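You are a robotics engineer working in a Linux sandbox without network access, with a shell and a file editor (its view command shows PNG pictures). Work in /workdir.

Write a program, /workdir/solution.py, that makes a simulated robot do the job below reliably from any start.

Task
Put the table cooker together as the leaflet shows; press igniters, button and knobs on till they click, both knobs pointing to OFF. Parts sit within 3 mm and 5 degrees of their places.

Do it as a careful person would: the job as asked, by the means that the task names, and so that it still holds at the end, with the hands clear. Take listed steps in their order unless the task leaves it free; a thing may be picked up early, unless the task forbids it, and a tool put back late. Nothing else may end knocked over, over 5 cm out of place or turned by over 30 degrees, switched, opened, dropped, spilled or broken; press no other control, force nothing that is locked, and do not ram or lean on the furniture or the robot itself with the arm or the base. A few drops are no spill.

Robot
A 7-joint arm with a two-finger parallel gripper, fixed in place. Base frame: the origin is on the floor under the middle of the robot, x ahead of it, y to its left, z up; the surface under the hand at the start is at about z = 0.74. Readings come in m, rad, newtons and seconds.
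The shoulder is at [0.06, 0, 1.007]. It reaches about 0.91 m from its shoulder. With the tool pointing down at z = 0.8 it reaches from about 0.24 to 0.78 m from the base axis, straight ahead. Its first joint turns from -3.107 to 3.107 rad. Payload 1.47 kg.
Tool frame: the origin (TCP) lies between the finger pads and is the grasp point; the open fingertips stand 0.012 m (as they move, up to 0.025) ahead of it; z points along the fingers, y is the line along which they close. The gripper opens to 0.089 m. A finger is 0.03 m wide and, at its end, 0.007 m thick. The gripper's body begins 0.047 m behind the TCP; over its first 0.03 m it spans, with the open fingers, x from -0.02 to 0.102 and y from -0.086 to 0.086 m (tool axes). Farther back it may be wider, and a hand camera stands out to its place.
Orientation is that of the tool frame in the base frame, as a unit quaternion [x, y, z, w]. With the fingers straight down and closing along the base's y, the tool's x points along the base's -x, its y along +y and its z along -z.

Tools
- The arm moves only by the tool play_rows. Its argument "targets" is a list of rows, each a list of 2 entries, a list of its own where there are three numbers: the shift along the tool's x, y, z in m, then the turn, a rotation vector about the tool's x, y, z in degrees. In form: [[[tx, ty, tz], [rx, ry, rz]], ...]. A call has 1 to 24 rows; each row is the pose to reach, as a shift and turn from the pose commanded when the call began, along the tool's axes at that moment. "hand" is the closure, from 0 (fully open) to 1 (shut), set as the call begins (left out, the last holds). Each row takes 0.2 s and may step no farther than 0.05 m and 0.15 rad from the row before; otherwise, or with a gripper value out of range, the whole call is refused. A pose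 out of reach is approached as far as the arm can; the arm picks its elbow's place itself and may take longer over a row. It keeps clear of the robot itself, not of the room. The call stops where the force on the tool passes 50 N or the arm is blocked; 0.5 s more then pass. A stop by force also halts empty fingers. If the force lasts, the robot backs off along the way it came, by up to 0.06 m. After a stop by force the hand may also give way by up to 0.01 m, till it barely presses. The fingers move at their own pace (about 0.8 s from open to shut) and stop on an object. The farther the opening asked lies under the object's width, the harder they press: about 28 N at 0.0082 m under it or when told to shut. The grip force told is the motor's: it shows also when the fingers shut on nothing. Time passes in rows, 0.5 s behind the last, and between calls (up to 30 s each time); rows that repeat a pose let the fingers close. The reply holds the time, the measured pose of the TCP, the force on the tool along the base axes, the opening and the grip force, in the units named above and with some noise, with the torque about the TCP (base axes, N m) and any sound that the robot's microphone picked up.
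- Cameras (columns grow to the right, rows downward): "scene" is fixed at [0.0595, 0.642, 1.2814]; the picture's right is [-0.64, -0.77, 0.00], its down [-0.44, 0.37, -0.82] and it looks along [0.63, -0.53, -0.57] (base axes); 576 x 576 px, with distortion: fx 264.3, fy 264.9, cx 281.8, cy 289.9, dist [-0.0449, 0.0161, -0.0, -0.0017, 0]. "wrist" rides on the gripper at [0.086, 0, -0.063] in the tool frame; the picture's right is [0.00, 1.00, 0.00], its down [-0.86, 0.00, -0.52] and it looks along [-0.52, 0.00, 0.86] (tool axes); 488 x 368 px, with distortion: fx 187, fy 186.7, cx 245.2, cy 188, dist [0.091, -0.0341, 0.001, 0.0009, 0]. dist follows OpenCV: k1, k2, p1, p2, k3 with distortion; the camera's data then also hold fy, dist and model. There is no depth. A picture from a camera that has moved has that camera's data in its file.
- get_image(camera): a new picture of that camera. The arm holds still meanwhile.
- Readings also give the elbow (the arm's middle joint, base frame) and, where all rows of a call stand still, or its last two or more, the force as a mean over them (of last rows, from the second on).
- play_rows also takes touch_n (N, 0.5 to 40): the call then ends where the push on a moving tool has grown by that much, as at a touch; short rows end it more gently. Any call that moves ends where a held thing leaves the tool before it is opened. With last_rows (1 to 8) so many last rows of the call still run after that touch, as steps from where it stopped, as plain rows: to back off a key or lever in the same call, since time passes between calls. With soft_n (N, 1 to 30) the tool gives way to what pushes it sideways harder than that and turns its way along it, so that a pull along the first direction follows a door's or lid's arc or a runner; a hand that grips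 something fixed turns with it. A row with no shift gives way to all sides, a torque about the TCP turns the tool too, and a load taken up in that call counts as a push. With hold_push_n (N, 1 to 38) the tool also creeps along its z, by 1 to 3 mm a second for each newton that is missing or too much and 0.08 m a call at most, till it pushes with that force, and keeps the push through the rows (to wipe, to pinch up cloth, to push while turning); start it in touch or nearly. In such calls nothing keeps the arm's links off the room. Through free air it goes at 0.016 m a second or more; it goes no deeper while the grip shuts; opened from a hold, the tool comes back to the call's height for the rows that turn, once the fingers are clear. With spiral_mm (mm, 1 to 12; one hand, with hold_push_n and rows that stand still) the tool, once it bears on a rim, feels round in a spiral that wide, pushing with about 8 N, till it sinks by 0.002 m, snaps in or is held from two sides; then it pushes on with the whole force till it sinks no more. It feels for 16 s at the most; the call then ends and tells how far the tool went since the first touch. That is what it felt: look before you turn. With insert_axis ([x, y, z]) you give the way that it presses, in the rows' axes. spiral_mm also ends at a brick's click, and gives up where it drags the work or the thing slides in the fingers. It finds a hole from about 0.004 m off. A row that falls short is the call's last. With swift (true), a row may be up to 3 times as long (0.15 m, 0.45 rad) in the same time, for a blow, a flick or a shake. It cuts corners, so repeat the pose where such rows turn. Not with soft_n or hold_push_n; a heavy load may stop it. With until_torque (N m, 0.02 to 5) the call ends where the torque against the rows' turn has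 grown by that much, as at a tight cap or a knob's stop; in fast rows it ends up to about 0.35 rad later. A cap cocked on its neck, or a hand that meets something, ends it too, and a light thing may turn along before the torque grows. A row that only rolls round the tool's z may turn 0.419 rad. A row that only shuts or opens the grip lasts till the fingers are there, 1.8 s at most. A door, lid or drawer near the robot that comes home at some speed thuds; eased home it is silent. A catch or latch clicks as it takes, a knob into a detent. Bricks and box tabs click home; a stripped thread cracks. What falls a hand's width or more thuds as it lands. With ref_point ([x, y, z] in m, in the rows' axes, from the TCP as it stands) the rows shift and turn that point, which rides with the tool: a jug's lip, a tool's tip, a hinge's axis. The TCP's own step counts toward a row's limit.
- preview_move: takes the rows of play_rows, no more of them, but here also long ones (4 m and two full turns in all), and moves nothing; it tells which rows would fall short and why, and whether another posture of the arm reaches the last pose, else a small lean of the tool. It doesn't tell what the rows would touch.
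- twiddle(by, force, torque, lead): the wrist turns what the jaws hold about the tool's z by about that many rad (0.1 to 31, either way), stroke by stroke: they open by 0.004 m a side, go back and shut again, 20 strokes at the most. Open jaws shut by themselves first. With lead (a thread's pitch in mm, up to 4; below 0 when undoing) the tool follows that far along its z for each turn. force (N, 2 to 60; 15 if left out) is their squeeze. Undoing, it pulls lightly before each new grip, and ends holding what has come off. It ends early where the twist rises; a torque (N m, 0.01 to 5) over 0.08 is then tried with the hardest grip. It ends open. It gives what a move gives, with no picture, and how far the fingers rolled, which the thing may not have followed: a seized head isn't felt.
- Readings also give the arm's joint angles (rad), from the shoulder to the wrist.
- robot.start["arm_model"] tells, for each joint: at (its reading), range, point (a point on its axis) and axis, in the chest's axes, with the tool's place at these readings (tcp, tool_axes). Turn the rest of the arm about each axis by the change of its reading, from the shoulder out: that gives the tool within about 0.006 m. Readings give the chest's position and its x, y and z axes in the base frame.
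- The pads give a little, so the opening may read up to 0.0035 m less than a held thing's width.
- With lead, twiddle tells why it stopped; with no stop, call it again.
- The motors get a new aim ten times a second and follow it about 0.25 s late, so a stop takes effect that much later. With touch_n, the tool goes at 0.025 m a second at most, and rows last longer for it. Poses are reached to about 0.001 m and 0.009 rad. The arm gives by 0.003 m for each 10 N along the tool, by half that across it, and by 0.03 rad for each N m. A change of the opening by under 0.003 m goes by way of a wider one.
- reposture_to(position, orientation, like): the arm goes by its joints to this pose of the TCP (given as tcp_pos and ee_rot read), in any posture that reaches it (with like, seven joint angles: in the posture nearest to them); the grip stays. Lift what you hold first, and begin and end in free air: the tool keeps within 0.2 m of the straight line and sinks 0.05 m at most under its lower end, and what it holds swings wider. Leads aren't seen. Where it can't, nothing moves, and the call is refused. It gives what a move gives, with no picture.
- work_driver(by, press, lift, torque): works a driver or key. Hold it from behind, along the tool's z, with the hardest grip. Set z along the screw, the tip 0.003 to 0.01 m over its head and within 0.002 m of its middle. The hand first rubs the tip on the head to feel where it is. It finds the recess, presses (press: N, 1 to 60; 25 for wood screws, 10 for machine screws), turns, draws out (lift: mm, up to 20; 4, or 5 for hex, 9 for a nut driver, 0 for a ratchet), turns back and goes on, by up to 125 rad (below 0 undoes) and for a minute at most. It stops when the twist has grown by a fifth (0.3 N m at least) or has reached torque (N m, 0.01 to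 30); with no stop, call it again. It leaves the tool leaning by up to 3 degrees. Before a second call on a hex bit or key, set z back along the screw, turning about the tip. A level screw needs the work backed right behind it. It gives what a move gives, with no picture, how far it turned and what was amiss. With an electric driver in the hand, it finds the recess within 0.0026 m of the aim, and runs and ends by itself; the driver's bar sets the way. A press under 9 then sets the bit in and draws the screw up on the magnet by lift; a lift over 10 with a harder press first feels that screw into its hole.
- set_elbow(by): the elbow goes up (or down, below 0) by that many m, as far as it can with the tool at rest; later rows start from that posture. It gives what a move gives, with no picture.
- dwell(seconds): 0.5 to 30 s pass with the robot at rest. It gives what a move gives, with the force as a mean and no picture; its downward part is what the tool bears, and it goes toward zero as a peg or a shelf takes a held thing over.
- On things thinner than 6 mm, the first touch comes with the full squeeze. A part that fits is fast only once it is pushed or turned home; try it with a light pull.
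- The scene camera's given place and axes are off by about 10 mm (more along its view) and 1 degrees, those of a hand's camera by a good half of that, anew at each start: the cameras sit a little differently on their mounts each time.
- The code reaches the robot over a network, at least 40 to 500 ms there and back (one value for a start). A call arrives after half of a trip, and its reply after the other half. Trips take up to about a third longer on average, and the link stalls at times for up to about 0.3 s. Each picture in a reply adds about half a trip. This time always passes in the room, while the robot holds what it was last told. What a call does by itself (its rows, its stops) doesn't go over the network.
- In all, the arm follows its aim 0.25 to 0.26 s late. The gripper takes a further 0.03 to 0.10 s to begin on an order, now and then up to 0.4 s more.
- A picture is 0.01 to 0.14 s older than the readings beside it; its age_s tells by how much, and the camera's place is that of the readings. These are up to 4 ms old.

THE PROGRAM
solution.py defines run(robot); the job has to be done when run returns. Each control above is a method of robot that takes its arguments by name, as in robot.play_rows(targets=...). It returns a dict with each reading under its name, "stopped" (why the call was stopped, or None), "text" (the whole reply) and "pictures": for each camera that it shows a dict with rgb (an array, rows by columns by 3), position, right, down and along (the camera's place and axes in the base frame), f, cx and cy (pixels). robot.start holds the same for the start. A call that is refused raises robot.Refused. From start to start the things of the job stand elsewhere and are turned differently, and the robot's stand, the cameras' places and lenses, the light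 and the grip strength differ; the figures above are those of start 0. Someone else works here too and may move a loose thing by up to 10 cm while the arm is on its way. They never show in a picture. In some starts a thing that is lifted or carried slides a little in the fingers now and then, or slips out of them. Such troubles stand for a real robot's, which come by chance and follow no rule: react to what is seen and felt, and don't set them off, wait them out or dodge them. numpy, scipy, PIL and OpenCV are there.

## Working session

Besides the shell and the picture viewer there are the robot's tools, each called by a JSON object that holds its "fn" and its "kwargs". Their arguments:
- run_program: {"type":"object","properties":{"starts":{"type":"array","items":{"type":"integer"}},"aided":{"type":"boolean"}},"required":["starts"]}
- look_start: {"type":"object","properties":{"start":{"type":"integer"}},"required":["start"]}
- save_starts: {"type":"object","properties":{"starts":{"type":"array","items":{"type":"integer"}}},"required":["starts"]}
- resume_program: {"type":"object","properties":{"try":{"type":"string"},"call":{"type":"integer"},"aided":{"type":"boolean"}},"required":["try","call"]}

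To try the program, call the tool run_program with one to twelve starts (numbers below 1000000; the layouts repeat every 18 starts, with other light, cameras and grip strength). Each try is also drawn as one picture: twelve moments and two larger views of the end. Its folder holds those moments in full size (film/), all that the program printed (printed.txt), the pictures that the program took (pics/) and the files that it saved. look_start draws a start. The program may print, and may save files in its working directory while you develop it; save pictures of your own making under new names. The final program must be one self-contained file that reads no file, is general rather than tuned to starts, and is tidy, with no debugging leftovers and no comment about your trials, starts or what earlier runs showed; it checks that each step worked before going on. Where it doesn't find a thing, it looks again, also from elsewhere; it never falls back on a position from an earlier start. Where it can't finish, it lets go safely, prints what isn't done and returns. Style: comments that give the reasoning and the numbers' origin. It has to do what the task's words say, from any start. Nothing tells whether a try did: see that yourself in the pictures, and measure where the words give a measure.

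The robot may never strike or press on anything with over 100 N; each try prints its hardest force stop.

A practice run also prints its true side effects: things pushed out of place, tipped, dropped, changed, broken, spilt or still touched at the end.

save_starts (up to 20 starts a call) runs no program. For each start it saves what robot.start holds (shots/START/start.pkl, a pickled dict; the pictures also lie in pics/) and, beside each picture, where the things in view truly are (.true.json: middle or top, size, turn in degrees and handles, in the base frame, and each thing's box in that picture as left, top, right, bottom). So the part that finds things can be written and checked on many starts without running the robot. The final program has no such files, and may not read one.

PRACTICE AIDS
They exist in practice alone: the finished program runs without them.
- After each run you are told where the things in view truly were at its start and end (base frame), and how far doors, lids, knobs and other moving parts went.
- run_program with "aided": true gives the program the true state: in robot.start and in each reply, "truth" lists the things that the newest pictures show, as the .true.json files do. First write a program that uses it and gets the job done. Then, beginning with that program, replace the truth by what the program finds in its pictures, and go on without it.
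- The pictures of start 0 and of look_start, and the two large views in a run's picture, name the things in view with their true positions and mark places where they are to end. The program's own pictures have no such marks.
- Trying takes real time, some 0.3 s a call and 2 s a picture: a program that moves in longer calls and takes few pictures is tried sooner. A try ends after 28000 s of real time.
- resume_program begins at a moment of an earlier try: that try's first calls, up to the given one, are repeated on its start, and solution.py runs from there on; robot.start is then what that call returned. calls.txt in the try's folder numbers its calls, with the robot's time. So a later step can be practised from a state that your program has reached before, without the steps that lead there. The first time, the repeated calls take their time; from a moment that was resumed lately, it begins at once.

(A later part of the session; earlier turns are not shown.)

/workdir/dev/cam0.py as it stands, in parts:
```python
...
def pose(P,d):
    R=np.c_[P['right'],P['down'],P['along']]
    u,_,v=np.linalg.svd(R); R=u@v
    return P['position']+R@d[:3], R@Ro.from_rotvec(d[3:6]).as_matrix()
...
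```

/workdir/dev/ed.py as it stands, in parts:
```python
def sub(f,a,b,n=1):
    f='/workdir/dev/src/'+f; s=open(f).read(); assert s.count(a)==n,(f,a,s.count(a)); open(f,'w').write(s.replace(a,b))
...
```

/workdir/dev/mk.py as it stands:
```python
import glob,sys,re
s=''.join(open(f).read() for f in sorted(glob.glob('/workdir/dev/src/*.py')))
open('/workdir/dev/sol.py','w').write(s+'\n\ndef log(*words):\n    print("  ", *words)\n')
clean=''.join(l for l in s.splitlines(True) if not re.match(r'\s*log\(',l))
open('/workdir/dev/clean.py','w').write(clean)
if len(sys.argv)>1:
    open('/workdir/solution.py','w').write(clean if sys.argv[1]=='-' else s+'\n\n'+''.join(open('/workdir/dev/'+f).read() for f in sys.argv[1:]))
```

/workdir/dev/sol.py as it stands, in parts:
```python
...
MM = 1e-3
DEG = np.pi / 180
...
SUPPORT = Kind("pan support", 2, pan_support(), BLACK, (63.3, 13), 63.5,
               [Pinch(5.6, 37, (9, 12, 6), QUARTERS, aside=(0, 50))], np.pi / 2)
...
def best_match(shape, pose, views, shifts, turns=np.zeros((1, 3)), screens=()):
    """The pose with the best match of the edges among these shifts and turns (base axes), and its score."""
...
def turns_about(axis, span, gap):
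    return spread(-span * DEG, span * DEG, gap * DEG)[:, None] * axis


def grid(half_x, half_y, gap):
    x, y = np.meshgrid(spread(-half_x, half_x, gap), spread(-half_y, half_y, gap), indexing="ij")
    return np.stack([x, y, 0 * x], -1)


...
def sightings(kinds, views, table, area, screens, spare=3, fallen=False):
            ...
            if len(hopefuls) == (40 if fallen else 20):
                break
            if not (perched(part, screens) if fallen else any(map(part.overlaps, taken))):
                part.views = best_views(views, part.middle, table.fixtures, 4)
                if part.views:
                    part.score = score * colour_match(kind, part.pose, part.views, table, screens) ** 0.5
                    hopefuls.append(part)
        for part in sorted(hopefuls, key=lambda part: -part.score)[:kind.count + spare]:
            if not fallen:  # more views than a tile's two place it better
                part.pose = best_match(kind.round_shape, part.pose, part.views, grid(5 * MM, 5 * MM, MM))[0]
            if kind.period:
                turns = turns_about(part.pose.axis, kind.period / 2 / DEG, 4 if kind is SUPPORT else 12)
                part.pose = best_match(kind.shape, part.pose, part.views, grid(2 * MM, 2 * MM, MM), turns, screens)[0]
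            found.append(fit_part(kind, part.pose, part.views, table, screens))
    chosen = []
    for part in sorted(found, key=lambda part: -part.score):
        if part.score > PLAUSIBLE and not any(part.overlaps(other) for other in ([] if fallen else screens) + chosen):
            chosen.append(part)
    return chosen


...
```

```bash
cd /workdir/dev; sed -n 1,280p src/i_job.py
```

```text
# -------------------------------------------------------------------- the job

# Turn, forward lean and sideways lean (degrees) of the hand for the calibration's views.
CALIBRATION_VIEWS = (150, 0, 0), (90, 25, 0), (30, 0, 20), (-30, 30, 0), (-90, 0, -20), (-150, 0, 0)
# What the survey looks at (mm, cooker's frame); each view covers about 0.2 m all round.
SURVEY_SPOTS = ((230, 350), (40, 330), (-130, 380), (-160, 190), (-160, 0),
                (-160, -190), (-130, -380), (40, -330), (230, -350))
ATTEMPTS = 10


class Job:
    def __init__(self, robot):
        self.robot, self.arm, self.table = robot, Arm(robot), Table()
        self.mover = Mover(self.arm, self.table)
        self.planner = Planner(self.mover)
        self.seats, self.hold_width = leaflet_steps(), None
        self.misses = []  # the sightings on which the fingers closed in vain

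    # ---- looking

    def overview(self, bearing):
        """New pictures of both cameras, with the hand well over the leaflet's height, in this direction."""
        arm, z = self.arm, self.table.z + 0.42
        high = Pose(0.42 * level(bearing) + z * UP, hand_down(bearing, -0.5 * level(bearing + np.pi / 2)))
        with suppress(NoWay):
            arm.follow(arm.rows_to(self.mover.lifted(arm.pose, z)))
            arm.follow(arm.rows_to(high))
        return [arm.look_scene(), arm.look()]

    def calibration_views(self, target):
        arm, views = self.arm, []
        side = -np.sign(arm.angles[6]) or 1  # the hand begins on the side that it is already turned to
        for swing, pitch, sway in np.array(CALIBRATION_VIEWS) * DEG:
            yaw = arm.bearing(target) + side * swing
            R = hand_down(yaw, sway * level(yaw) - pitch * level(yaw + np.pi / 2))
            with suppress(NoWay):
                self.mover.travel(Pose(target - R @ (np.array([-0.08, 0, 0.225]) + arm.mount.camera.p), R))
                views.append(arm.look())
        return views

    def find_cooker(self):
        """Finds the cooker and the leaflet, and calibrates the hand camera.  Returns the views of the cooker."""
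        table, mount, start = self.table, self.arm.mount, self.robot.start
        for bearing in (None, 0, 50 * DEG, -50 * DEG):
            far = ([View(start["pictures"]["scene"]), View(start["pictures"]["wrist"], mount, start)]
                   if bearing is None else self.overview(bearing))
            rough, score = spot_cooker(far, table.z + COOKER_HEIGHT)
            if score > 0.3:
                table.cooker, table.frame = Body(COOKER, rough), rough
                views = self.calibration_views(rough.p)
                if len(views) > 2 and (pose := calibrate(mount, views, spot_cooker(views, rough.p[2])[0])):
                    break
            print("The cooker is not to be made out; looking again.")
        else:
            raise Hopeless("the cooker is not to be found")
        table.frame = table.cooker.pose = pose
        table.z = pose.p[2] - COOKER_HEIGHT
        far[1].update()
        leaflet = spot_leaflet(far + views, pose) or spot_leaflet(self.overview(self.arm.bearing(pose.p)) + views, pose)
        if leaflet:
            table.leaflet = Body(LEAFLET, leaflet)
            fit_leaflet(views, table)
        return views

    def survey(self, more_views=(), offset=(0, 0), missing=None):
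        """Looks over the whole table and notes the boards and every loose part.  A missing kind is also
        sought as if it had fallen; that finds much that isn't there, so each find gets a close look."""
        table, cooker = self.table, self.table.cooker.pose
        spots = [cooker(np.array([x + offset[0], y + offset[1] * np.sign(y), -50]) * MM) for x, y in SURVEY_SPOTS]
        if norm(spots[-1] - self.arm.pose.p) < norm(spots[0] - self.arm.pose.p):
            spots.reverse()
        views = [view for view in (self.mover.look_at(spot, 0.25) for spot in spots) if view]
        if not views:
            raise NoWay("the arm can't get over the table")
        if table.grey is None:
            table.grey = table_grey(views, table)
        if table.leaflet:
            fit_leaflet([*views, *more_views], table)
        table.boards = list(find_boards(views, table))
        table.parts = [part for part in table.parts if part.seat]
        area = cooker(grid(0.31, 0.56, 2.5 * MM) + [0.06, 0, -0.045])
        table.parts += sightings(self.wanted(), [*views, *more_views], table, area, table.screens())
        if missing and not any(part.score > SURE for part in self.loose(missing)):
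            fallen = sightings([missing], views, table, area, table.screens(), 8, fallen=True)
            known = [part for part in table.parts if part.kind is missing]
            for part in [part for part in fallen if self.credible(part) and not any(map(part.overlaps, known))][:3]:
                if self.inspect(part) in self.loose(missing):
                    break

    def credible(self, part):
        """What the fingers have twice failed to find is something else that looks like it."""
        return sum(miss.kind is part.kind and norm(miss.middle - part.middle) < 0.012 for miss in self.misses) < 2

    def loose(self, kind):
        return [part for part in self.table.parts if part.kind is kind and not part.seat and self.credible(part)]

    def wanted(self):
        return [kind for kind in KINDS if any(seat.kind is kind and not seat.part for seat in self.seats)]

    def search_around(self, point, span):
        """Takes a new look at the loose parts around a point, where something is not as it was."""
        table = self.table
        point = np.array([*point[:2], table.z + 0.015])
        views = self.mover.close_ups(point, 0.24)
        if views:
            table.parts = [part for part in table.parts
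                           if part.seat or np.abs(part.pose.p - point)[:2].max() > span - 0.01]
            area = point + grid(span, span, 2.5 * MM)
            table.parts += sightings(self.wanted(), views, table, area, table.screens(), 1)

    def search_fallen(self, kind, point, span):
        """Looks around a point for a part that may lie in any way.  Notes it and returns it, or None."""
        table = self.table
        point = np.array([*point[:2], table.heights(point[None], [table.cooker])[0] + 0.01])
        views = self.mover.close_ups(point, 0.13 + span + kind.shape.radius / 2)
        area = point + grid(span, span, 1.5 * MM if span < 0.03 else 2.5 * MM)
        found = sightings([kind], views, table, area, table.screens(), 8, fallen=True) if views else []
        found = [part for part in found if not any(other.kind is kind and norm(other.middle - part.middle) < 8 * MM
                                                   for other in table.parts)]
        log("fallen", [(np.round(p.middle, 3).tolist(), round(p.pose.tilt / DEG), round(heading(p.pose.axis) / DEG), round(p.score, 2)) for p in found[:3]])
        if found and (found[0].score > 0.33 or span > 0.03):
            found[0].inspected = span < 0.03
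            table.parts.append(found[0])
            return found[0]
        return None

    def inspect(self, part):
        """Looks at a doubtful part closely; returns what is really there, or None."""
        self.table.parts = [other for other in self.table.parts if other is not part]
        return self.search_fallen(part.kind, part.middle, 0.026 if part.kind.disc else 0.018)

    def locate(self, seat):
        """A loose part for this seat.  If none is known, the table is surveyed again, from other places."""
        def merit(part):
            on_cooker = part.middle[2] > self.table.z + 0.04  # there it is in the way
            return on_cooker + min(part.score, 0.5) - 0.1 * norm(part.pose.p - self.seat_pose(seat).p)

        for offset in ((0, 0), (50, 40), (-30, -60), None):
            if not offset:
                self.misses.clear()
            while loose := self.loose(seat.kind):
                part = max(loose, key=merit)
                if part.inspected or part.score > SURE and part.kind is not IGNITER and part.pose.tilt < 25 * DEG:
                    return part
                self.inspect(part)
            if offset:
                print(f"No loose {seat.kind.name} is known; looking over the table again.")
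                self.survey(offset=offset, missing=seat.kind)
        raise Hopeless(f"no loose {seat.kind.name} is to be found")

    def still_there(self, part, view):
        """False if the view shows the part's place well, and no such part on it."""
        shifts = grid(3 * MM, 3 * MM, MM).reshape(-1, 3)
        match, seen = edge_scores(part.shape, part.pose, view, shifts, self.table.screens(part))
        near = norm(part.pose.p - view.camera.p) < (0.2 if part.kind is IGNITER else 0.27)
        return not (near and seen.mean() > 0.6 and (match / (seen + 0.05)).max() < 0.14)

    def seat_pose(self, seat):
        return self.table.cooker.pose @ seat.pose

    def fit_cooker(self, view):
        """The cooker's pose near the known one, the share of its edges that fit, and the share in sight."""
        table = self.table
        pose, shares = fit_pose(COOKER, table.cooker.pose, [view], np.array(FLAT) / 8, (3, 2, 1.5), table.parts)
        return pose, *shares[0]

    def follow_cooker(self, view):
        """Notes where the cooker now stands; it is loose, and may have been pushed.  Returns how it has moved."""
        table, before = self.table, self.table.cooker.pose
        pose, share, _ = self.fit_cooker(view)
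        log("cooker", np.round(before.local(pose.p) / MM, 1), round(share, 2))
        if share < 0.4:
            self.arm.shift(0.12 * UP)
            views, shifts, turns = [self.arm.look()], grid(0.024, 0.024, 1.5 * MM), turns_about(UP, 6, 1.5)
            rough = spot_cooker([*views, self.arm.look_scene()], before.p[2])[0]
            fits = [fit_pose(COOKER, best_match(COOKER, start, views, shifts, turns)[0], views, FLAT, (3, 2, 1.5))
                    for start in (before, rough)]
            pose, shares = max(fits, key=lambda fit: fit[1][0, 0])
            if shares[0, 0] < 0.4:
                raise Trouble("the cooker is not to be made out")
        if norm(pose.p - before.p) < 1.3 * MM and angle_between(pose.R[:, 0], before.R[:, 0]) < 0.6 * DEG:
            return Pose()
        table.cooker.pose, moved = pose, pose @ before.inverse()
        for part in table.parts:
            if part.seat:
                part.pose = moved @ part.pose
        return moved

    # ---- handling

    def hover(self, part, grip):
        """Goes over the part with the fingers ready and measures its pose from there.  Returns whether
        the grip still suits: a knob, for one, may turn out to point the other way."""
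        tool, table = part.pose @ grip.tool, self.table
        self.mover.travel(tool.shifted(HOVER * rising(tool)), hand=closure(grip.ready))
        view, screens = self.arm.look(), table.screens(part)
        _, share, in_sight = self.fit_cooker(view)
        if share < 0.2 and in_sight > 0.1:
            self.follow_cooker(self.mover.look_at(table.cooker.pose.p, 0.25) or view)
            raise Trouble("the cooker was no longer where it had been seen")
        gone = [other for other in table.parts if not other.seat and not self.still_there(other, view)]
        table.parts = [other for other in table.parts if other not in gone]
        for other in gone:
            if other.score > SURE or other is part:
                self.search_around(other.pose.p, 0.125)
                raise Trouble(f"the {other.kind.name} was no longer where it had been seen")
        if seen_edges(part.shape, part.pose, view, screens)[2] < 0.4:
            return True
        start = best_match(part.shape, part.pose, [view], grid(4 * MM, 4 * MM, 0.8 * MM), screens=screens)[0]
        seen = fit_part(part.kind, part.pose, [view] + part.views[:2], table, screens)
        if norm(start.p - part.pose.p) > 2.5 * MM:
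            seen = max(seen, fit_part(part.kind, start, [view], table, screens), key=lambda fit: fit.score)
        log("hover", np.round((seen.pose.p - part.pose.p) / MM, 1), round(seen.pose.tilt / DEG), round(part.score, 2), round(seen.score, 2), len(seen.views))
        if seen.score < PLAUSIBLE:
            if not self.inspect(part):
                self.search_around(part.pose.p, 0.125)
            raise Trouble("from close by it didn't look as before")
        before, part.pose, part.views = part.pose, seen.pose, seen.views
        return norm(seen.pose.p - before.p) < 3 * MM and norm(turn_vector(seen.pose.R @ before.R.T)) < 8 * DEG

    def pick(self, part, grip):
        arm, tool = self.arm, part.pose @ grip.tool
        way = rising(tool)
        arm.follow(arm.rows_to(tool.shifted(0.03 * way), 0.015))
        arm.settle(tool.p + 0.03 * way, MM)
        touched = arm.shift(tool.p - arm.pose.p, 4 * MM, touch_n=6)
        if not touched:
            arm.settle(tool.p, 0.7 * MM)
        if norm(tool.p - arm.pose.p) > 2.5 * MM:
            log("short by", np.round((tool.p - arm.pose.p) / MM, 1), touched)
            arm.shift(HOVER * way)
            if touched:
                self.search_around(part.pose.p, 0.125)
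            raise Trouble("the fingers met something on their way down" if touched else "the arm fell short of it")
        arm.set_hand(0)
        log("grip", round(arm.width / MM, 1), round(grip.width / MM, 1), np.round(tool.local(arm.pose.p) / MM, 1), arm.reply["ft_force"])
        if abs(arm.width + MM - grip.width) > 3.5 * MM:
            found, part.inspected, part.score = arm.width, False, 0.4
            self.misses.append(Part(part.kind, part.pose))
            arm.set_hand(max(grip.ready, found + 0.006))
            arm.shift(HOVER * way)
            self.search_around(part.pose.p, 0.125)
            raise Trouble(f"the fingers closed to {found / MM:.0f} mm instead of {grip.width / MM:.0f} mm")
        # The pads centre the part between them; along them it stays where it stood.
        off = arm.pose.local(part.pose(grip.spot)) - grip.part(grip.spot)
        self.mover.held, self.mover.grip = part, grip.slid(np.array([off[0], 0, off[2], 0, 0, 0]))
        self.hold_width = arm.width
        arm.shift(0.015 * way, 5 * MM)
        arm.shift((HOVER - 0.015) * UP, 0.02)

    def measure_grip(self, view):
        """Measures how the part sits in the fingers: it can slide along the pads and turn about their
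        line.  Returns whether it has done so."""
        part, grip, tool = self.mover.held, self.mover.grip, view.tool
        if abs(self.arm.width - self.hold_width) > 4 * MM:
            raise Lost("the fingers have closed on less than they held")
        slides = grid(8 * MM, 6 * MM, MM).reshape(-1, 3)[:, [0, 2, 1]] + 2 * MM * UP
        sight, starts = unit(grip.part(grip.spot) - self.arm.mount.camera.p), []

        def doubt(slide):  # one view tells depth poorly, and the pads hide a sliver of a thin part's flanks
            return (slide @ sight / 0.015) ** 2

        for pivot in spread(-20 * DEG, 20 * DEG, 4 * DEG):
            match, seen = edge_scores(part.shape, tool @ grip.slid(np.array([0, 0, 0, 0, pivot, 0])).part, view,
                                      slides @ tool.R.T, count=160)
            scores = match / np.maximum(seen, 0.4) - doubt(slides) - 8 * norm(slides) - 0.2 * abs(pivot)
            starts.append((scores.max(), np.array([*slides[scores.argmax()], 0, pivot, 0])))
        fits = []
        # A pose far from the expected one has to fit clearly better to be believed.
        for start, handicap in ((np.zeros(6), 0), (max(starts, key=lambda start: start[0])[1], 0.17)):
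            x, shares = fit_edges(part.shape, [view], lambda x, view: (tool @ grip.slid(start + x).part, view.camera),
                                  [0.002, 0.0005, 0.001, 0.02, 0.05, 0.02], (3, 2, 1.5, 1))
            fits.append((shares[0, 0] - handicap - doubt((start + x)[:3]), start + x))
        merit, x = max(fits, key=lambda fit: fit[0])
        moved = norm(grip.slid(x).part(part.shape.surface) - grip.part(part.shape.surface)).mean()
        log("in hand", np.round([f[0] for f in fits], 2), np.round(x[:3] / MM, 1), np.round(x[3:] / DEG, 1), round(moved / MM, 1))
        if merit < 0.2:
            raise Trouble("it is not to be made out in the fingers")
```

```bash
cd /workdir/dev; sed -n 280,540p src/i_job.py
```

```text
            raise Trouble("it is not to be made out in the fingers")
        # A small part in the fingers' shadow is measured to 1.5 mm; where it stood, it was to 0.3 mm.
        if moved > 1.8 * MM or part.shape.radius > 0.04:
            self.mover.grip = grip.slid(x)
        part.pose = tool @ self.mover.grip.part
        if part.kind is KNOB and mark_contrast(part.pose, [view]) < -0.2:
            raise Trouble("its mark is at the other end")
        return moved > 2.5 * MM

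    def carry(self, plan, lift):
        """Takes the held part over its goal, till it has come there without sliding; returns the view."""
        mover = self.mover
        for _ in range(4):
            mover.travel((plan.goal @ mover.grip.tool).raised(lift))
            view = self.arm.look()
            if not self.measure_grip(view):
                return view
            tool = plan.goal @ mover.grip.tool
            room = mover.room(tool.raised(plan.drop + 2 * MM), self.arm.width, [mover.held])
            if room < 0 or not mover.reaches(tool, 0):
                break
        raise Trouble("it has slid in the fingers")

    def lower(self, tool, height):
        """Lowers the tool till it touches, at most to this height over the pose; returns its height over it."""
        self.arm.shift((tool.p[2] + height - self.arm.pose.p[2]) * UP, 1.5 * MM, touch_n=3)
        return self.arm.pose.p[2] - tool.p[2]

    def insert(self, seat, plan):
        """One try at setting the held part into its seat; returns whether it is in."""
        arm = self.arm
        plan.goal = self.follow_cooker(self.carry(plan, seat.entry + 0.022)) @ plan.goal
        tool, depth = plan.goal @ self.mover.grip.tool, plan.drop or -2 * MM
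        if norm((tool.p - arm.pose.p)[:2]) > 0.01:
            return False
        over = tool.raised(seat.entry + 5 * MM)
        arm.follow(arm.rows_to(over, 0.01))
        arm.settle(over.p)
        log("over", np.round((arm.pose.p - over.p) / MM, 1), np.round(turn_vector(arm.pose.R @ tool.R.T) / DEG, 1))
        arm.clicked = False
        height = self.lower(tool, depth)
        log("touch", round(height / MM, 1), "drop", round(plan.drop / MM, 1), arm.clicked)
        # A part that stops this high rests on the rim of its hole, or of its pin.
        rim = max(seat.entry - (4 if seat.clicks else 2.5) * MM, plan.drop + 1.8 * MM)
        if not arm.clicked and rim < height < seat.entry + 4 * MM:
            arm.play([arm.pose] * 4, hold_push_n=12, spiral_mm=4, insert_axis=(-UP @ arm.pose.R).tolist())
            height = arm.pose.p[2] - tool.p[2]
            log("spiral", np.round((arm.pose.p - tool.p) / MM, 1), arm.clicked, arm.reply["stopped"][:60] if arm.reply["stopped"] else None)
            if height < rim and not seat.clicks:  # the spiral has pushed the loose parts to the end of their play
                self.ease_off()
                arm.shift((tool.p - arm.pose.p) * [1, 1, 0], MM, touch_n=4)
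                log("centred", np.round((arm.pose.p - tool.p) / MM, 1))
        if seat.clicks:
            home = arm.clicked or height < seat.entry - 2 * MM and self.press_home(tool)
        else:
            if plan.drop + 1.5 * MM < height < seat.entry - 2 * MM:
                height = self.lower(tool, depth)
            home = height < seat.entry - 1.5 * MM
        if home:
            self.ease_off()
        else:
            arm.shift(0.02 * UP, 2 * MM, touch_n=8)
        return home

    def press_home(self, tool):
        """Presses the held part down till it clicks.  Without a click it may be beside its pin, so it gets a
        light pull; if it holds, it may still be jammed askew, so it is gripped afresh and pressed once more."""
        arm = self.arm
        for afresh in (False, True):
            if afresh:
                arm.set_hand(self.mover.grip.opening(1.5 * MM))
                self.lower(tool, 1.5 * MM)
                arm.set_hand(0)
            arm.shift((tool.p[2] - 6 * MM - arm.pose.p[2]) * UP, MM, touch_n=20)
            log("push", np.round((arm.pose.p - tool.p) / MM, 1), arm.clicked, arm.reply["ft_force"])
            if arm.clicked:
                return True
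            self.ease_off()
            pulled = arm.shift(6 * MM * UP, MM, touch_n=5)
            log("pull", np.round((arm.pose.p - tool.p) / MM, 1), pulled)
            if not pulled:
                return False
        return arm.pose.p[2] - tool.p[2] < 4 * MM

    def ease_off(self):
        """Takes back what the arm has given (3 mm for 10 N), or it would spring down as the fingers open."""
        for _ in range(3):
            push = self.arm.reply["ft_force"][2]
            if push > 4:
                self.arm.shift((push - 2) * 0.3 * MM * UP)

    def release(self):
        part, grip, arm = self.mover.held, self.mover.grip, self.arm
        part.pose, part.views, part.inspected, part.score = arm.pose @ grip.part, [], False, 0.4
        arm.set_hand(grip.opening(RELEASE_GAP))
        self.mover.held = None
        arm.shift(0.015 * rising(arm.pose), 5 * MM)
        arm.shift((HOVER - 0.015) * UP, 0.02)

    def set_down(self, plan):
        """Puts the held part on a free place."""
        tool = plan.goal @ self.mover.grip.tool
        self.mover.travel(tool.raised(0.025))
        self.lower(tool, plan.drop - 3 * MM)
        log("set down", round((self.arm.pose.p[2] - tool.p[2]) / MM, 1), plan.drop)
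        self.release()

    def in_place(self, seat, views, least):
        """Whether the views show the part in its seat, with at least this share of its edges.  Seen at a
        slant, a part that sits too high seems shifted."""
        kind, goal, screens = seat.kind, seat.part.pose, self.table.screens(seat.part)
        start = best_match(kind.shape, goal, views, grid(8 * MM, 8 * MM, MM), screens=screens)[0]
        sway = min(0.05, 2 * MM / kind.foot) if kind is not IGNITER else 0.01
        fits = [fit_pose(kind.shape, pose, views, [0.002, 0.002, 0.0002, tilt, tilt, 0.1 if kind.period else 1e-5],
                         (2, 1.5, 1), screens) for pose, tilt in ((goal, 0.002), (goal, sway), (start, sway))]
        # Black on black, a cap's two rims can be mixed up and seem tilted: that has to fit clearly better.
        pose, shares = fits[np.argmax([fit[1][:, 0].mean() - handicap for fit, handicap in zip(fits, (0, 0.11, 0.12))])]
        off, turned = norm(pose.p - goal.p), norm(turn_vector(pose.R @ goal.R.T))
        log("seated", np.round(goal.local(pose.p) / MM, 1), np.round(turn_vector(pose.R @ goal.R.T) / DEG, 1), np.round([f[1][:, 0].mean() for f in fits], 2), round(mark_contrast(pose, views), 2) if kind is KNOB else "")
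        return (shares[:, 0].mean() > least and off < 3 * MM and turned < 4.5 * DEG
                and (kind is not KNOB or mark_contrast(pose, views) > 0))

    def check(self, seat, views, least=0.25):
        """Whether a fitted part sits; in doubt it is looked at from more sides.  If not, it counts as loose again."""
        part = seat.part
        if (self.in_place(seat, views, least + 0.12)
                or self.in_place(seat, self.mover.close_ups(part.middle, 0.16) or views, least)):
            return True
        if seat.clicks:
            raise Hopeless(f"the {seat.name} has clicked on, but doesn't look right")
        seat.part = part.seat = None
        self.inspect(part)
        return False

    def review(self, near=None):
        """Looks again at the loose parts of both burners, or of one that is near a point, as far as they
        lie open to view.  Returns whether any has been knocked out of its seat."""
        knocked = False
        for side in SIDES:
            well = self.table.cooker.pose(np.array([WELL_X, side * WELL_Y, 10]) * MM)
            seats = [seat for seat in self.seats if seat.part and not seat.clicks and seat.pose.p[1] * side > 0]
            if not seats or near is not None and norm((near - well)[:2]) > 0.13:
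                continue
            views = self.mover.close_ups(well, 0.2)
            if views:
                self.follow_cooker(views[len(views) // 2])
            for seat in seats:
                screens = self.table.screens(seat.part)
                shown = [view for view in views if seen_edges(seat.kind.shape, seat.part.pose, view, screens)[2] > 0.45]
                log("review", seat.name, len(shown))
                if shown and not self.check(seat, shown):
                    print(f"The {seat.name} is no longer in its place.")
                    knocked = True
        return knocked

    def fit(self, seat):
        """One go at a seat: either the part goes in, or it is brought to where it can be gripped for that."""
        part, tried = self.locate(seat), seat.tried
        for _ in range(3):
            plan, direct = self.planner.plan_move(part, seat, tried)
            tool = part.pose @ plan.grip.tool
            log(seat.name, "direct" if direct else "halt", "R", round(norm(part.pose.p[:2]), 2), "tilt", round(part.pose.tilt / DEG), "lean", round(angle_between(tool.axis, -UP) / DEG), round(angle_between((plan.goal @ plan.grip.tool).axis, -UP) / DEG), "roll", round(self.arm.roll(tool), 1), round(self.arm.roll(plan.goal @ plan.grip.tool), 1), np.round(plan.goal.p, 3))
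            tried.append(tool)
            if self.hover(part, plan.grip):
                break
            tried.pop()
        else:
            raise Trouble("each look showed it differently")
        self.pick(part, plan.grip)
        if not direct:
            self.carry(plan, 0.04)
            self.set_down(plan)
            tried.clear()
        elif any(self.insert(seat, plan) for _ in range(3)):
            self.release()
            seat.part, part.seat, part.pose = part, seat, plan.goal
            # A part that lies open to view shows over half of its edges; jammed askew, a third still fit.
            if not self.check(seat, [self.arm.look()], 0.25 if seat.clicks else 0.36):
                raise Trouble("it doesn't sit in its place")
        else:
            raise Trouble("it didn't go into its place")

    def free_hand(self, lost):
        """Looks for a part that has slipped out, or puts away what is still held."""
        part, mover = self.mover.held, self.mover
        if part and not lost:
            plan = self.planner.plan_put_away(part, mover.grip)
            if not plan:
                raise Hopeless(f"there is no free place for the {part.kind.name}")
            with suppress(Lost):
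                return self.set_down(plan)
        if part:
            # The loss is told a moment late, so the part lies somewhat back along the way.
            point = (self.arm.pose @ mover.grip.part).p
            back = (part.pose.p - point) * [1, 1, 0]
            log("lost at", np.round(point, 3), self.arm.width)
            mover.held = None
            self.table.parts.remove(part)
            self.arm.shift(0.03 * UP, hand=0)
            self.search_fallen(part.kind, point + unit(back) * min(norm(back), 0.06), 0.1)

    def recover(self, trouble):
        """After a step that went wrong: frees the hand, and looks at what the mishap may have moved."""
        where, touched = self.arm.pose.p, self.mover.held or isinstance(trouble, Bump)
        self.free_hand(isinstance(trouble, Lost))
        if isinstance(trouble, Bump):
            self.search_around(where, 0.125)
        if touched:
            self.review(where)

    @property
    def open_seats(self):
        return [seat for seat in self.seats if not seat.part]

    def assemble(self):
        """Fills the seats in their order, till a last look finds every part in its place."""
        trouble = None
        while self.open_seats or self.review():
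            seat = self.open_seats[0]
            seat.attempts += 1
            if seat.attempts > ATTEMPTS:
                raise Hopeless(f"{ATTEMPTS} attempts at the {seat.name} have failed")
            try:
                if trouble:
                    self.recover(trouble)
                trouble = None
                self.fit(self.open_seats[0])
            except Hopeless:
                raise
            except Trouble as error:
                print(f"{seat.name}: {error}")
                trouble = error

    def withdraw(self):
        """Leaves the hand empty and well above everything.  If no free place can be reached for a held
        part, it is let down on the cooker's middle."""
        arm, mover = self.arm, self.mover
        with suppress(Trouble):
            self.free_hand(False)
        with suppress(Trouble):
            if mover.held:
                over = Pose(self.table.cooker.pose(0.12 * UP), arm.pose.R)
                arm.follow(arm.rows_to(mover.lifted(arm.pose, over.p[2])))
                arm.follow(arm.rows_to(over))
                arm.shift(-0.12 * UP, 5 * MM, touch_n=3)
                self.release()
        with suppress(Trouble):
            arm.shift(max(self.table.z + 0.25 - arm.pose.p[2], 0) * UP, 0.02)


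def run(robot):
    job = Job(robot)
    try:
        job.survey(job.find_cooker())
        job.assemble()
    except (Trouble, robot.Refused) as trouble:
        print(f"Stopping: {trouble}")
    job.withdraw()
    names = ", ".join(seat.name for seat in job.open_seats)
    print(f"Not done: {names}." if names else "The cooker is assembled.")
```

```bash
cd /workdir/dev; cat ed.py | head -30; cat /tmp/a8.py; cat > /tmp/p1.py <<'EOF'
from ed import *
sub('g_parts', '''            if not fallen:  # more views than a tile's two place it better
                part.pose = best_match(kind.round_shape, part.pose, part.views, grid(5 * MM, 5 * MM, MM))[0]
            if kind.period:
                turns = turns_about(part.pose.axis, kind.period / 2 / DEG, 4 if kind is SUPPORT else 12)
                part.pose = best_match(kind.shape, part.pose, part.views, grid(2 * MM, 2 * MM, MM), turns, screens)[0]
''', '''            if kind.period:
                turns = turns_about(part.pose.axis, kind.period / 2 / DEG, 4 if kind is SUPPORT else 12)
                part.pose = best_match(kind.shape, part.pose, part.views, grid(2 * MM, 2 * MM, MM), turns, screens)[0]
            elif not fallen:  # more views than a tile's two place it better
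                part.pose = best_match(kind.shape, part.pose, part.views, grid(5 * MM, 5 * MM, MM))[0]
''')
EOF
```

```text
def sub(f,a,b,n=1):
    f='/workdir/dev/src/'+f; s=open(f).read(); assert s.count(a)==n,(f,a,s.count(a)); open(f,'w').write(s.replace(a,b))
def cut(f,a,b,new):
    f='/workdir/dev/src/'+f; s=open(f).read(); assert s.count(a)==1,(a,s.count(a)); i=s.index(a); j=s.index(b,i) if b else len(s); open(f,'w').write(s[:i]+new+s[j:])
from data import *
import sys,gc
for run in sys.argv[1:]:
    d,mount,W,table,T=setup('/workdir/runs/'+run)
    area = table.cooker.pose(grid(0.31, 0.56, 2.5 * MM) + [0.06, 0, -0.045])
    f=sightings(KINDS,W[6:15]+W[:6],table,area,table.screens())
    out=[]
    for k in KINDS:
        s=[p for p in f if p.kind is k]; out.append(k.name.replace('flame ','').replace('burner ','')[:9]+' '+','.join('%d'%(100*p.score) for p in s[:k.count])+('|'+','.join('%d'%(100*p.score) for p in s[k.count:]) if s[k.count:] else ''))
    print(run[-3:],round(mount.slack,2),'; '.join(out),flush=True)
    del d,W,f; gc.collect()
```

```bash
cd /workdir/dev; export OMP_NUM_THREADS=1 OPENBLAS_NUM_THREADS=1; sed -i "s/sub('g_parts'/sub('g_parts.py'/" /tmp/p1.py; PYTHONPATH=.:$PYTHONPATH python3 /tmp/p1.py; python3 mk.py; ls /workdir/runs | tail -12; (PYTHONPATH=.:$PYTHONPATH timeout 500 python3 /tmp/a8.py $(ls /workdir/runs | grep -E "^026" | head -5) &  PYTHONPATH=.:$PYTHONPATH timeout 500 python3 /tmp/a8.py $(ls /workdir/runs | grep -E "^026" | tail -4); wait)
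```

```text
023_start102
024_start102
025_start102
026_start120
026_start126
026_start127
026_start128
026_start129
026_start130
026_start131
026_start132
026_start137
120 0.76 pan suppo 73,67; drip ring 69,46; large cro 61; small cro 69; large cap 72; small cap 85; large bod 60; small bod 72; gas knob 56,42; spark but 78; igniter 64,52
130 0.75 pan suppo 70,60; drip ring 66,51; large cro 69; small cro 66; large cap 79; small cap 79; large bod 74; small bod 63; gas knob 64,61; spark but 80; igniter 65,65|32
131 0.75 pan suppo 73,68; drip ring 57,55; large cro 51; small cro 54; large cap 82; small cap 83; large bod 76; small bod 74; gas knob 66,63; spark but 80; igniter 60,56
126 0.75 pan suppo 76,71; drip ring 73,72; large cro 61; small cro 69; large cap 84; small cap 85; large bod 67; small bod 76|42; gas knob 61,60; spark but 80; igniter 71,71|28
132 1.04 pan suppo 71,65; drip ring 73,64; large cro 69; small cro 80; large cap 75; small cap 89; large bod 67; small bod 67|30; gas knob 61,58; spark but 85; igniter 60,51
127 1.1 pan suppo 69,68; drip ring 65,60; large cro 46; small cro 70; large cap 81; small cap 78; large bod 80; small bod 71; gas knob 60,48; spark but 80; igniter 56,51|27
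128 0.75 pan suppo 66,66; drip ring 67,52; large cro 56; small cro 70; large cap 65; small cap 81; large bod 71; small bod 76; gas knob 65,45; spark but 73; igniter 55,45
137 0.75 pan suppo 72,67; drip ring 69,61; large cro 55; small cro 73; large cap 76; small cap 82; large bod 59; small bod 72; gas knob 63,59; spark but 80; igniter 61,39
129 1.05 pan suppo 65,58; drip ring 67,65; large cro 57; small cro 56; large cap 88; small cap 86; large bod 75; small bod 73; gas knob 56,55; spark but 77; igniter 63,59|35
```

```bash
cd /workdir/dev; python3 mk.py rec.py e6.py; awk 'length>120' clean.py; cat rec.py e6.py; df -h /workdir | tail -1; du -sh /workdir/runs
```

```text
import pickle, time as _time
_look, _scene = Arm.look, Arm.look_scene
REC = []
def _keep(view, arm):
    r = {k: arm.reply[k] for k in ("tcp_pos", "ee_rot", "width", "time_s") if k in arm.reply}
    REC.append(dict(picture=view.picture, reply=r, wrist=view.mount is not None, tag=TAG[0], rgb=view.rgb))
    return view
TAG = [""]
Arm.look = lambda self: _keep(_look(self), self)
Arm.look_scene = lambda self: _keep(_scene(self), self)
class Spy:
    def __init__(self, robot):
        self.r, self.start, self.Refused, self.truth, self.calls, self.states = robot, robot.start, robot.Refused, [], 0, []
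    def __getattr__(self, name):
        def call(**kw):
            out = getattr(self.r, name)(**kw); self.calls += 1
            self.states.append((self.calls, name, len(kw.get('targets', ())), dict(kw), {k: out.get(k) for k in ('time_s', 'tcp_pos', 'ee_rot', 'joint angles', 'elbow', 'ft_force', 'width', 'stopped', 'heard')}))
            if out.get("truth"): self.truth.append((len(REC), out["truth"]))
            return out
        return call
_play = Arm.play
def _play2(self, poses, **options):
    try:
        return _play(self, poses, **options)
    finally:
        r = self.reply
        if r.get("heard") and "snap" not in str(r["heard"]): log("heard", r["heard"])
        if r.get("would fall short") or "short by" in r["text"]: log("short:", r["text"][max(r["text"].find("short by") - 90, 0):][:130].replace("\n", " "))
        if r["stopped"] and not options.get("touch_n") and not options.get("spiral_mm"): log("stop:", r["stopped"])
Arm.play = _play2
import traceback
LOG = []
def log(*words):
    s = " ".join(str(w) for w in words); LOG.append(f"[{SPY[0].calls} p{len(REC)} t{JOB[0].arm.reply['time_s']:.0f}] " + s)
    if not str(words[0])[0].islower() or " " in str(words[0]): TAG[0] = str(words[0])[:28]
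SPY, JOB = [None], [None]
_print = print
def print(*a):
    LOG.append("!! " + " ".join(str(w) for w in a)); _print(*a)
_init = Job.__init__
def _init2(self, robot):
    _init(self, robot); JOB[0] = self
Job.__init__ = _init2
_run = run
def run(robot):
    robot = SPY[0] = Spy(robot); t0 = _time.time()
    try:
        _run(robot)
    except BaseException:
        LOG.append(traceback.format_exc()); _print(traceback.format_exc()[-700:])
    finally:
        pickle.dump(dict(start=robot.start, rec=REC, truth=robot.truth, states=robot.states), open("rec.pkl", "wb"))
        open("log.txt", "w").write("\n".join(LOG) + "\n")
        _print("calls", robot.calls, "time", JOB[0].arm.reply["time_s"], round(_time.time() - t0), "cpu", round(_time.process_time()))
/dev/vda        252G  6.7G   75G   9% /
5.3G	/workdir/runs
```

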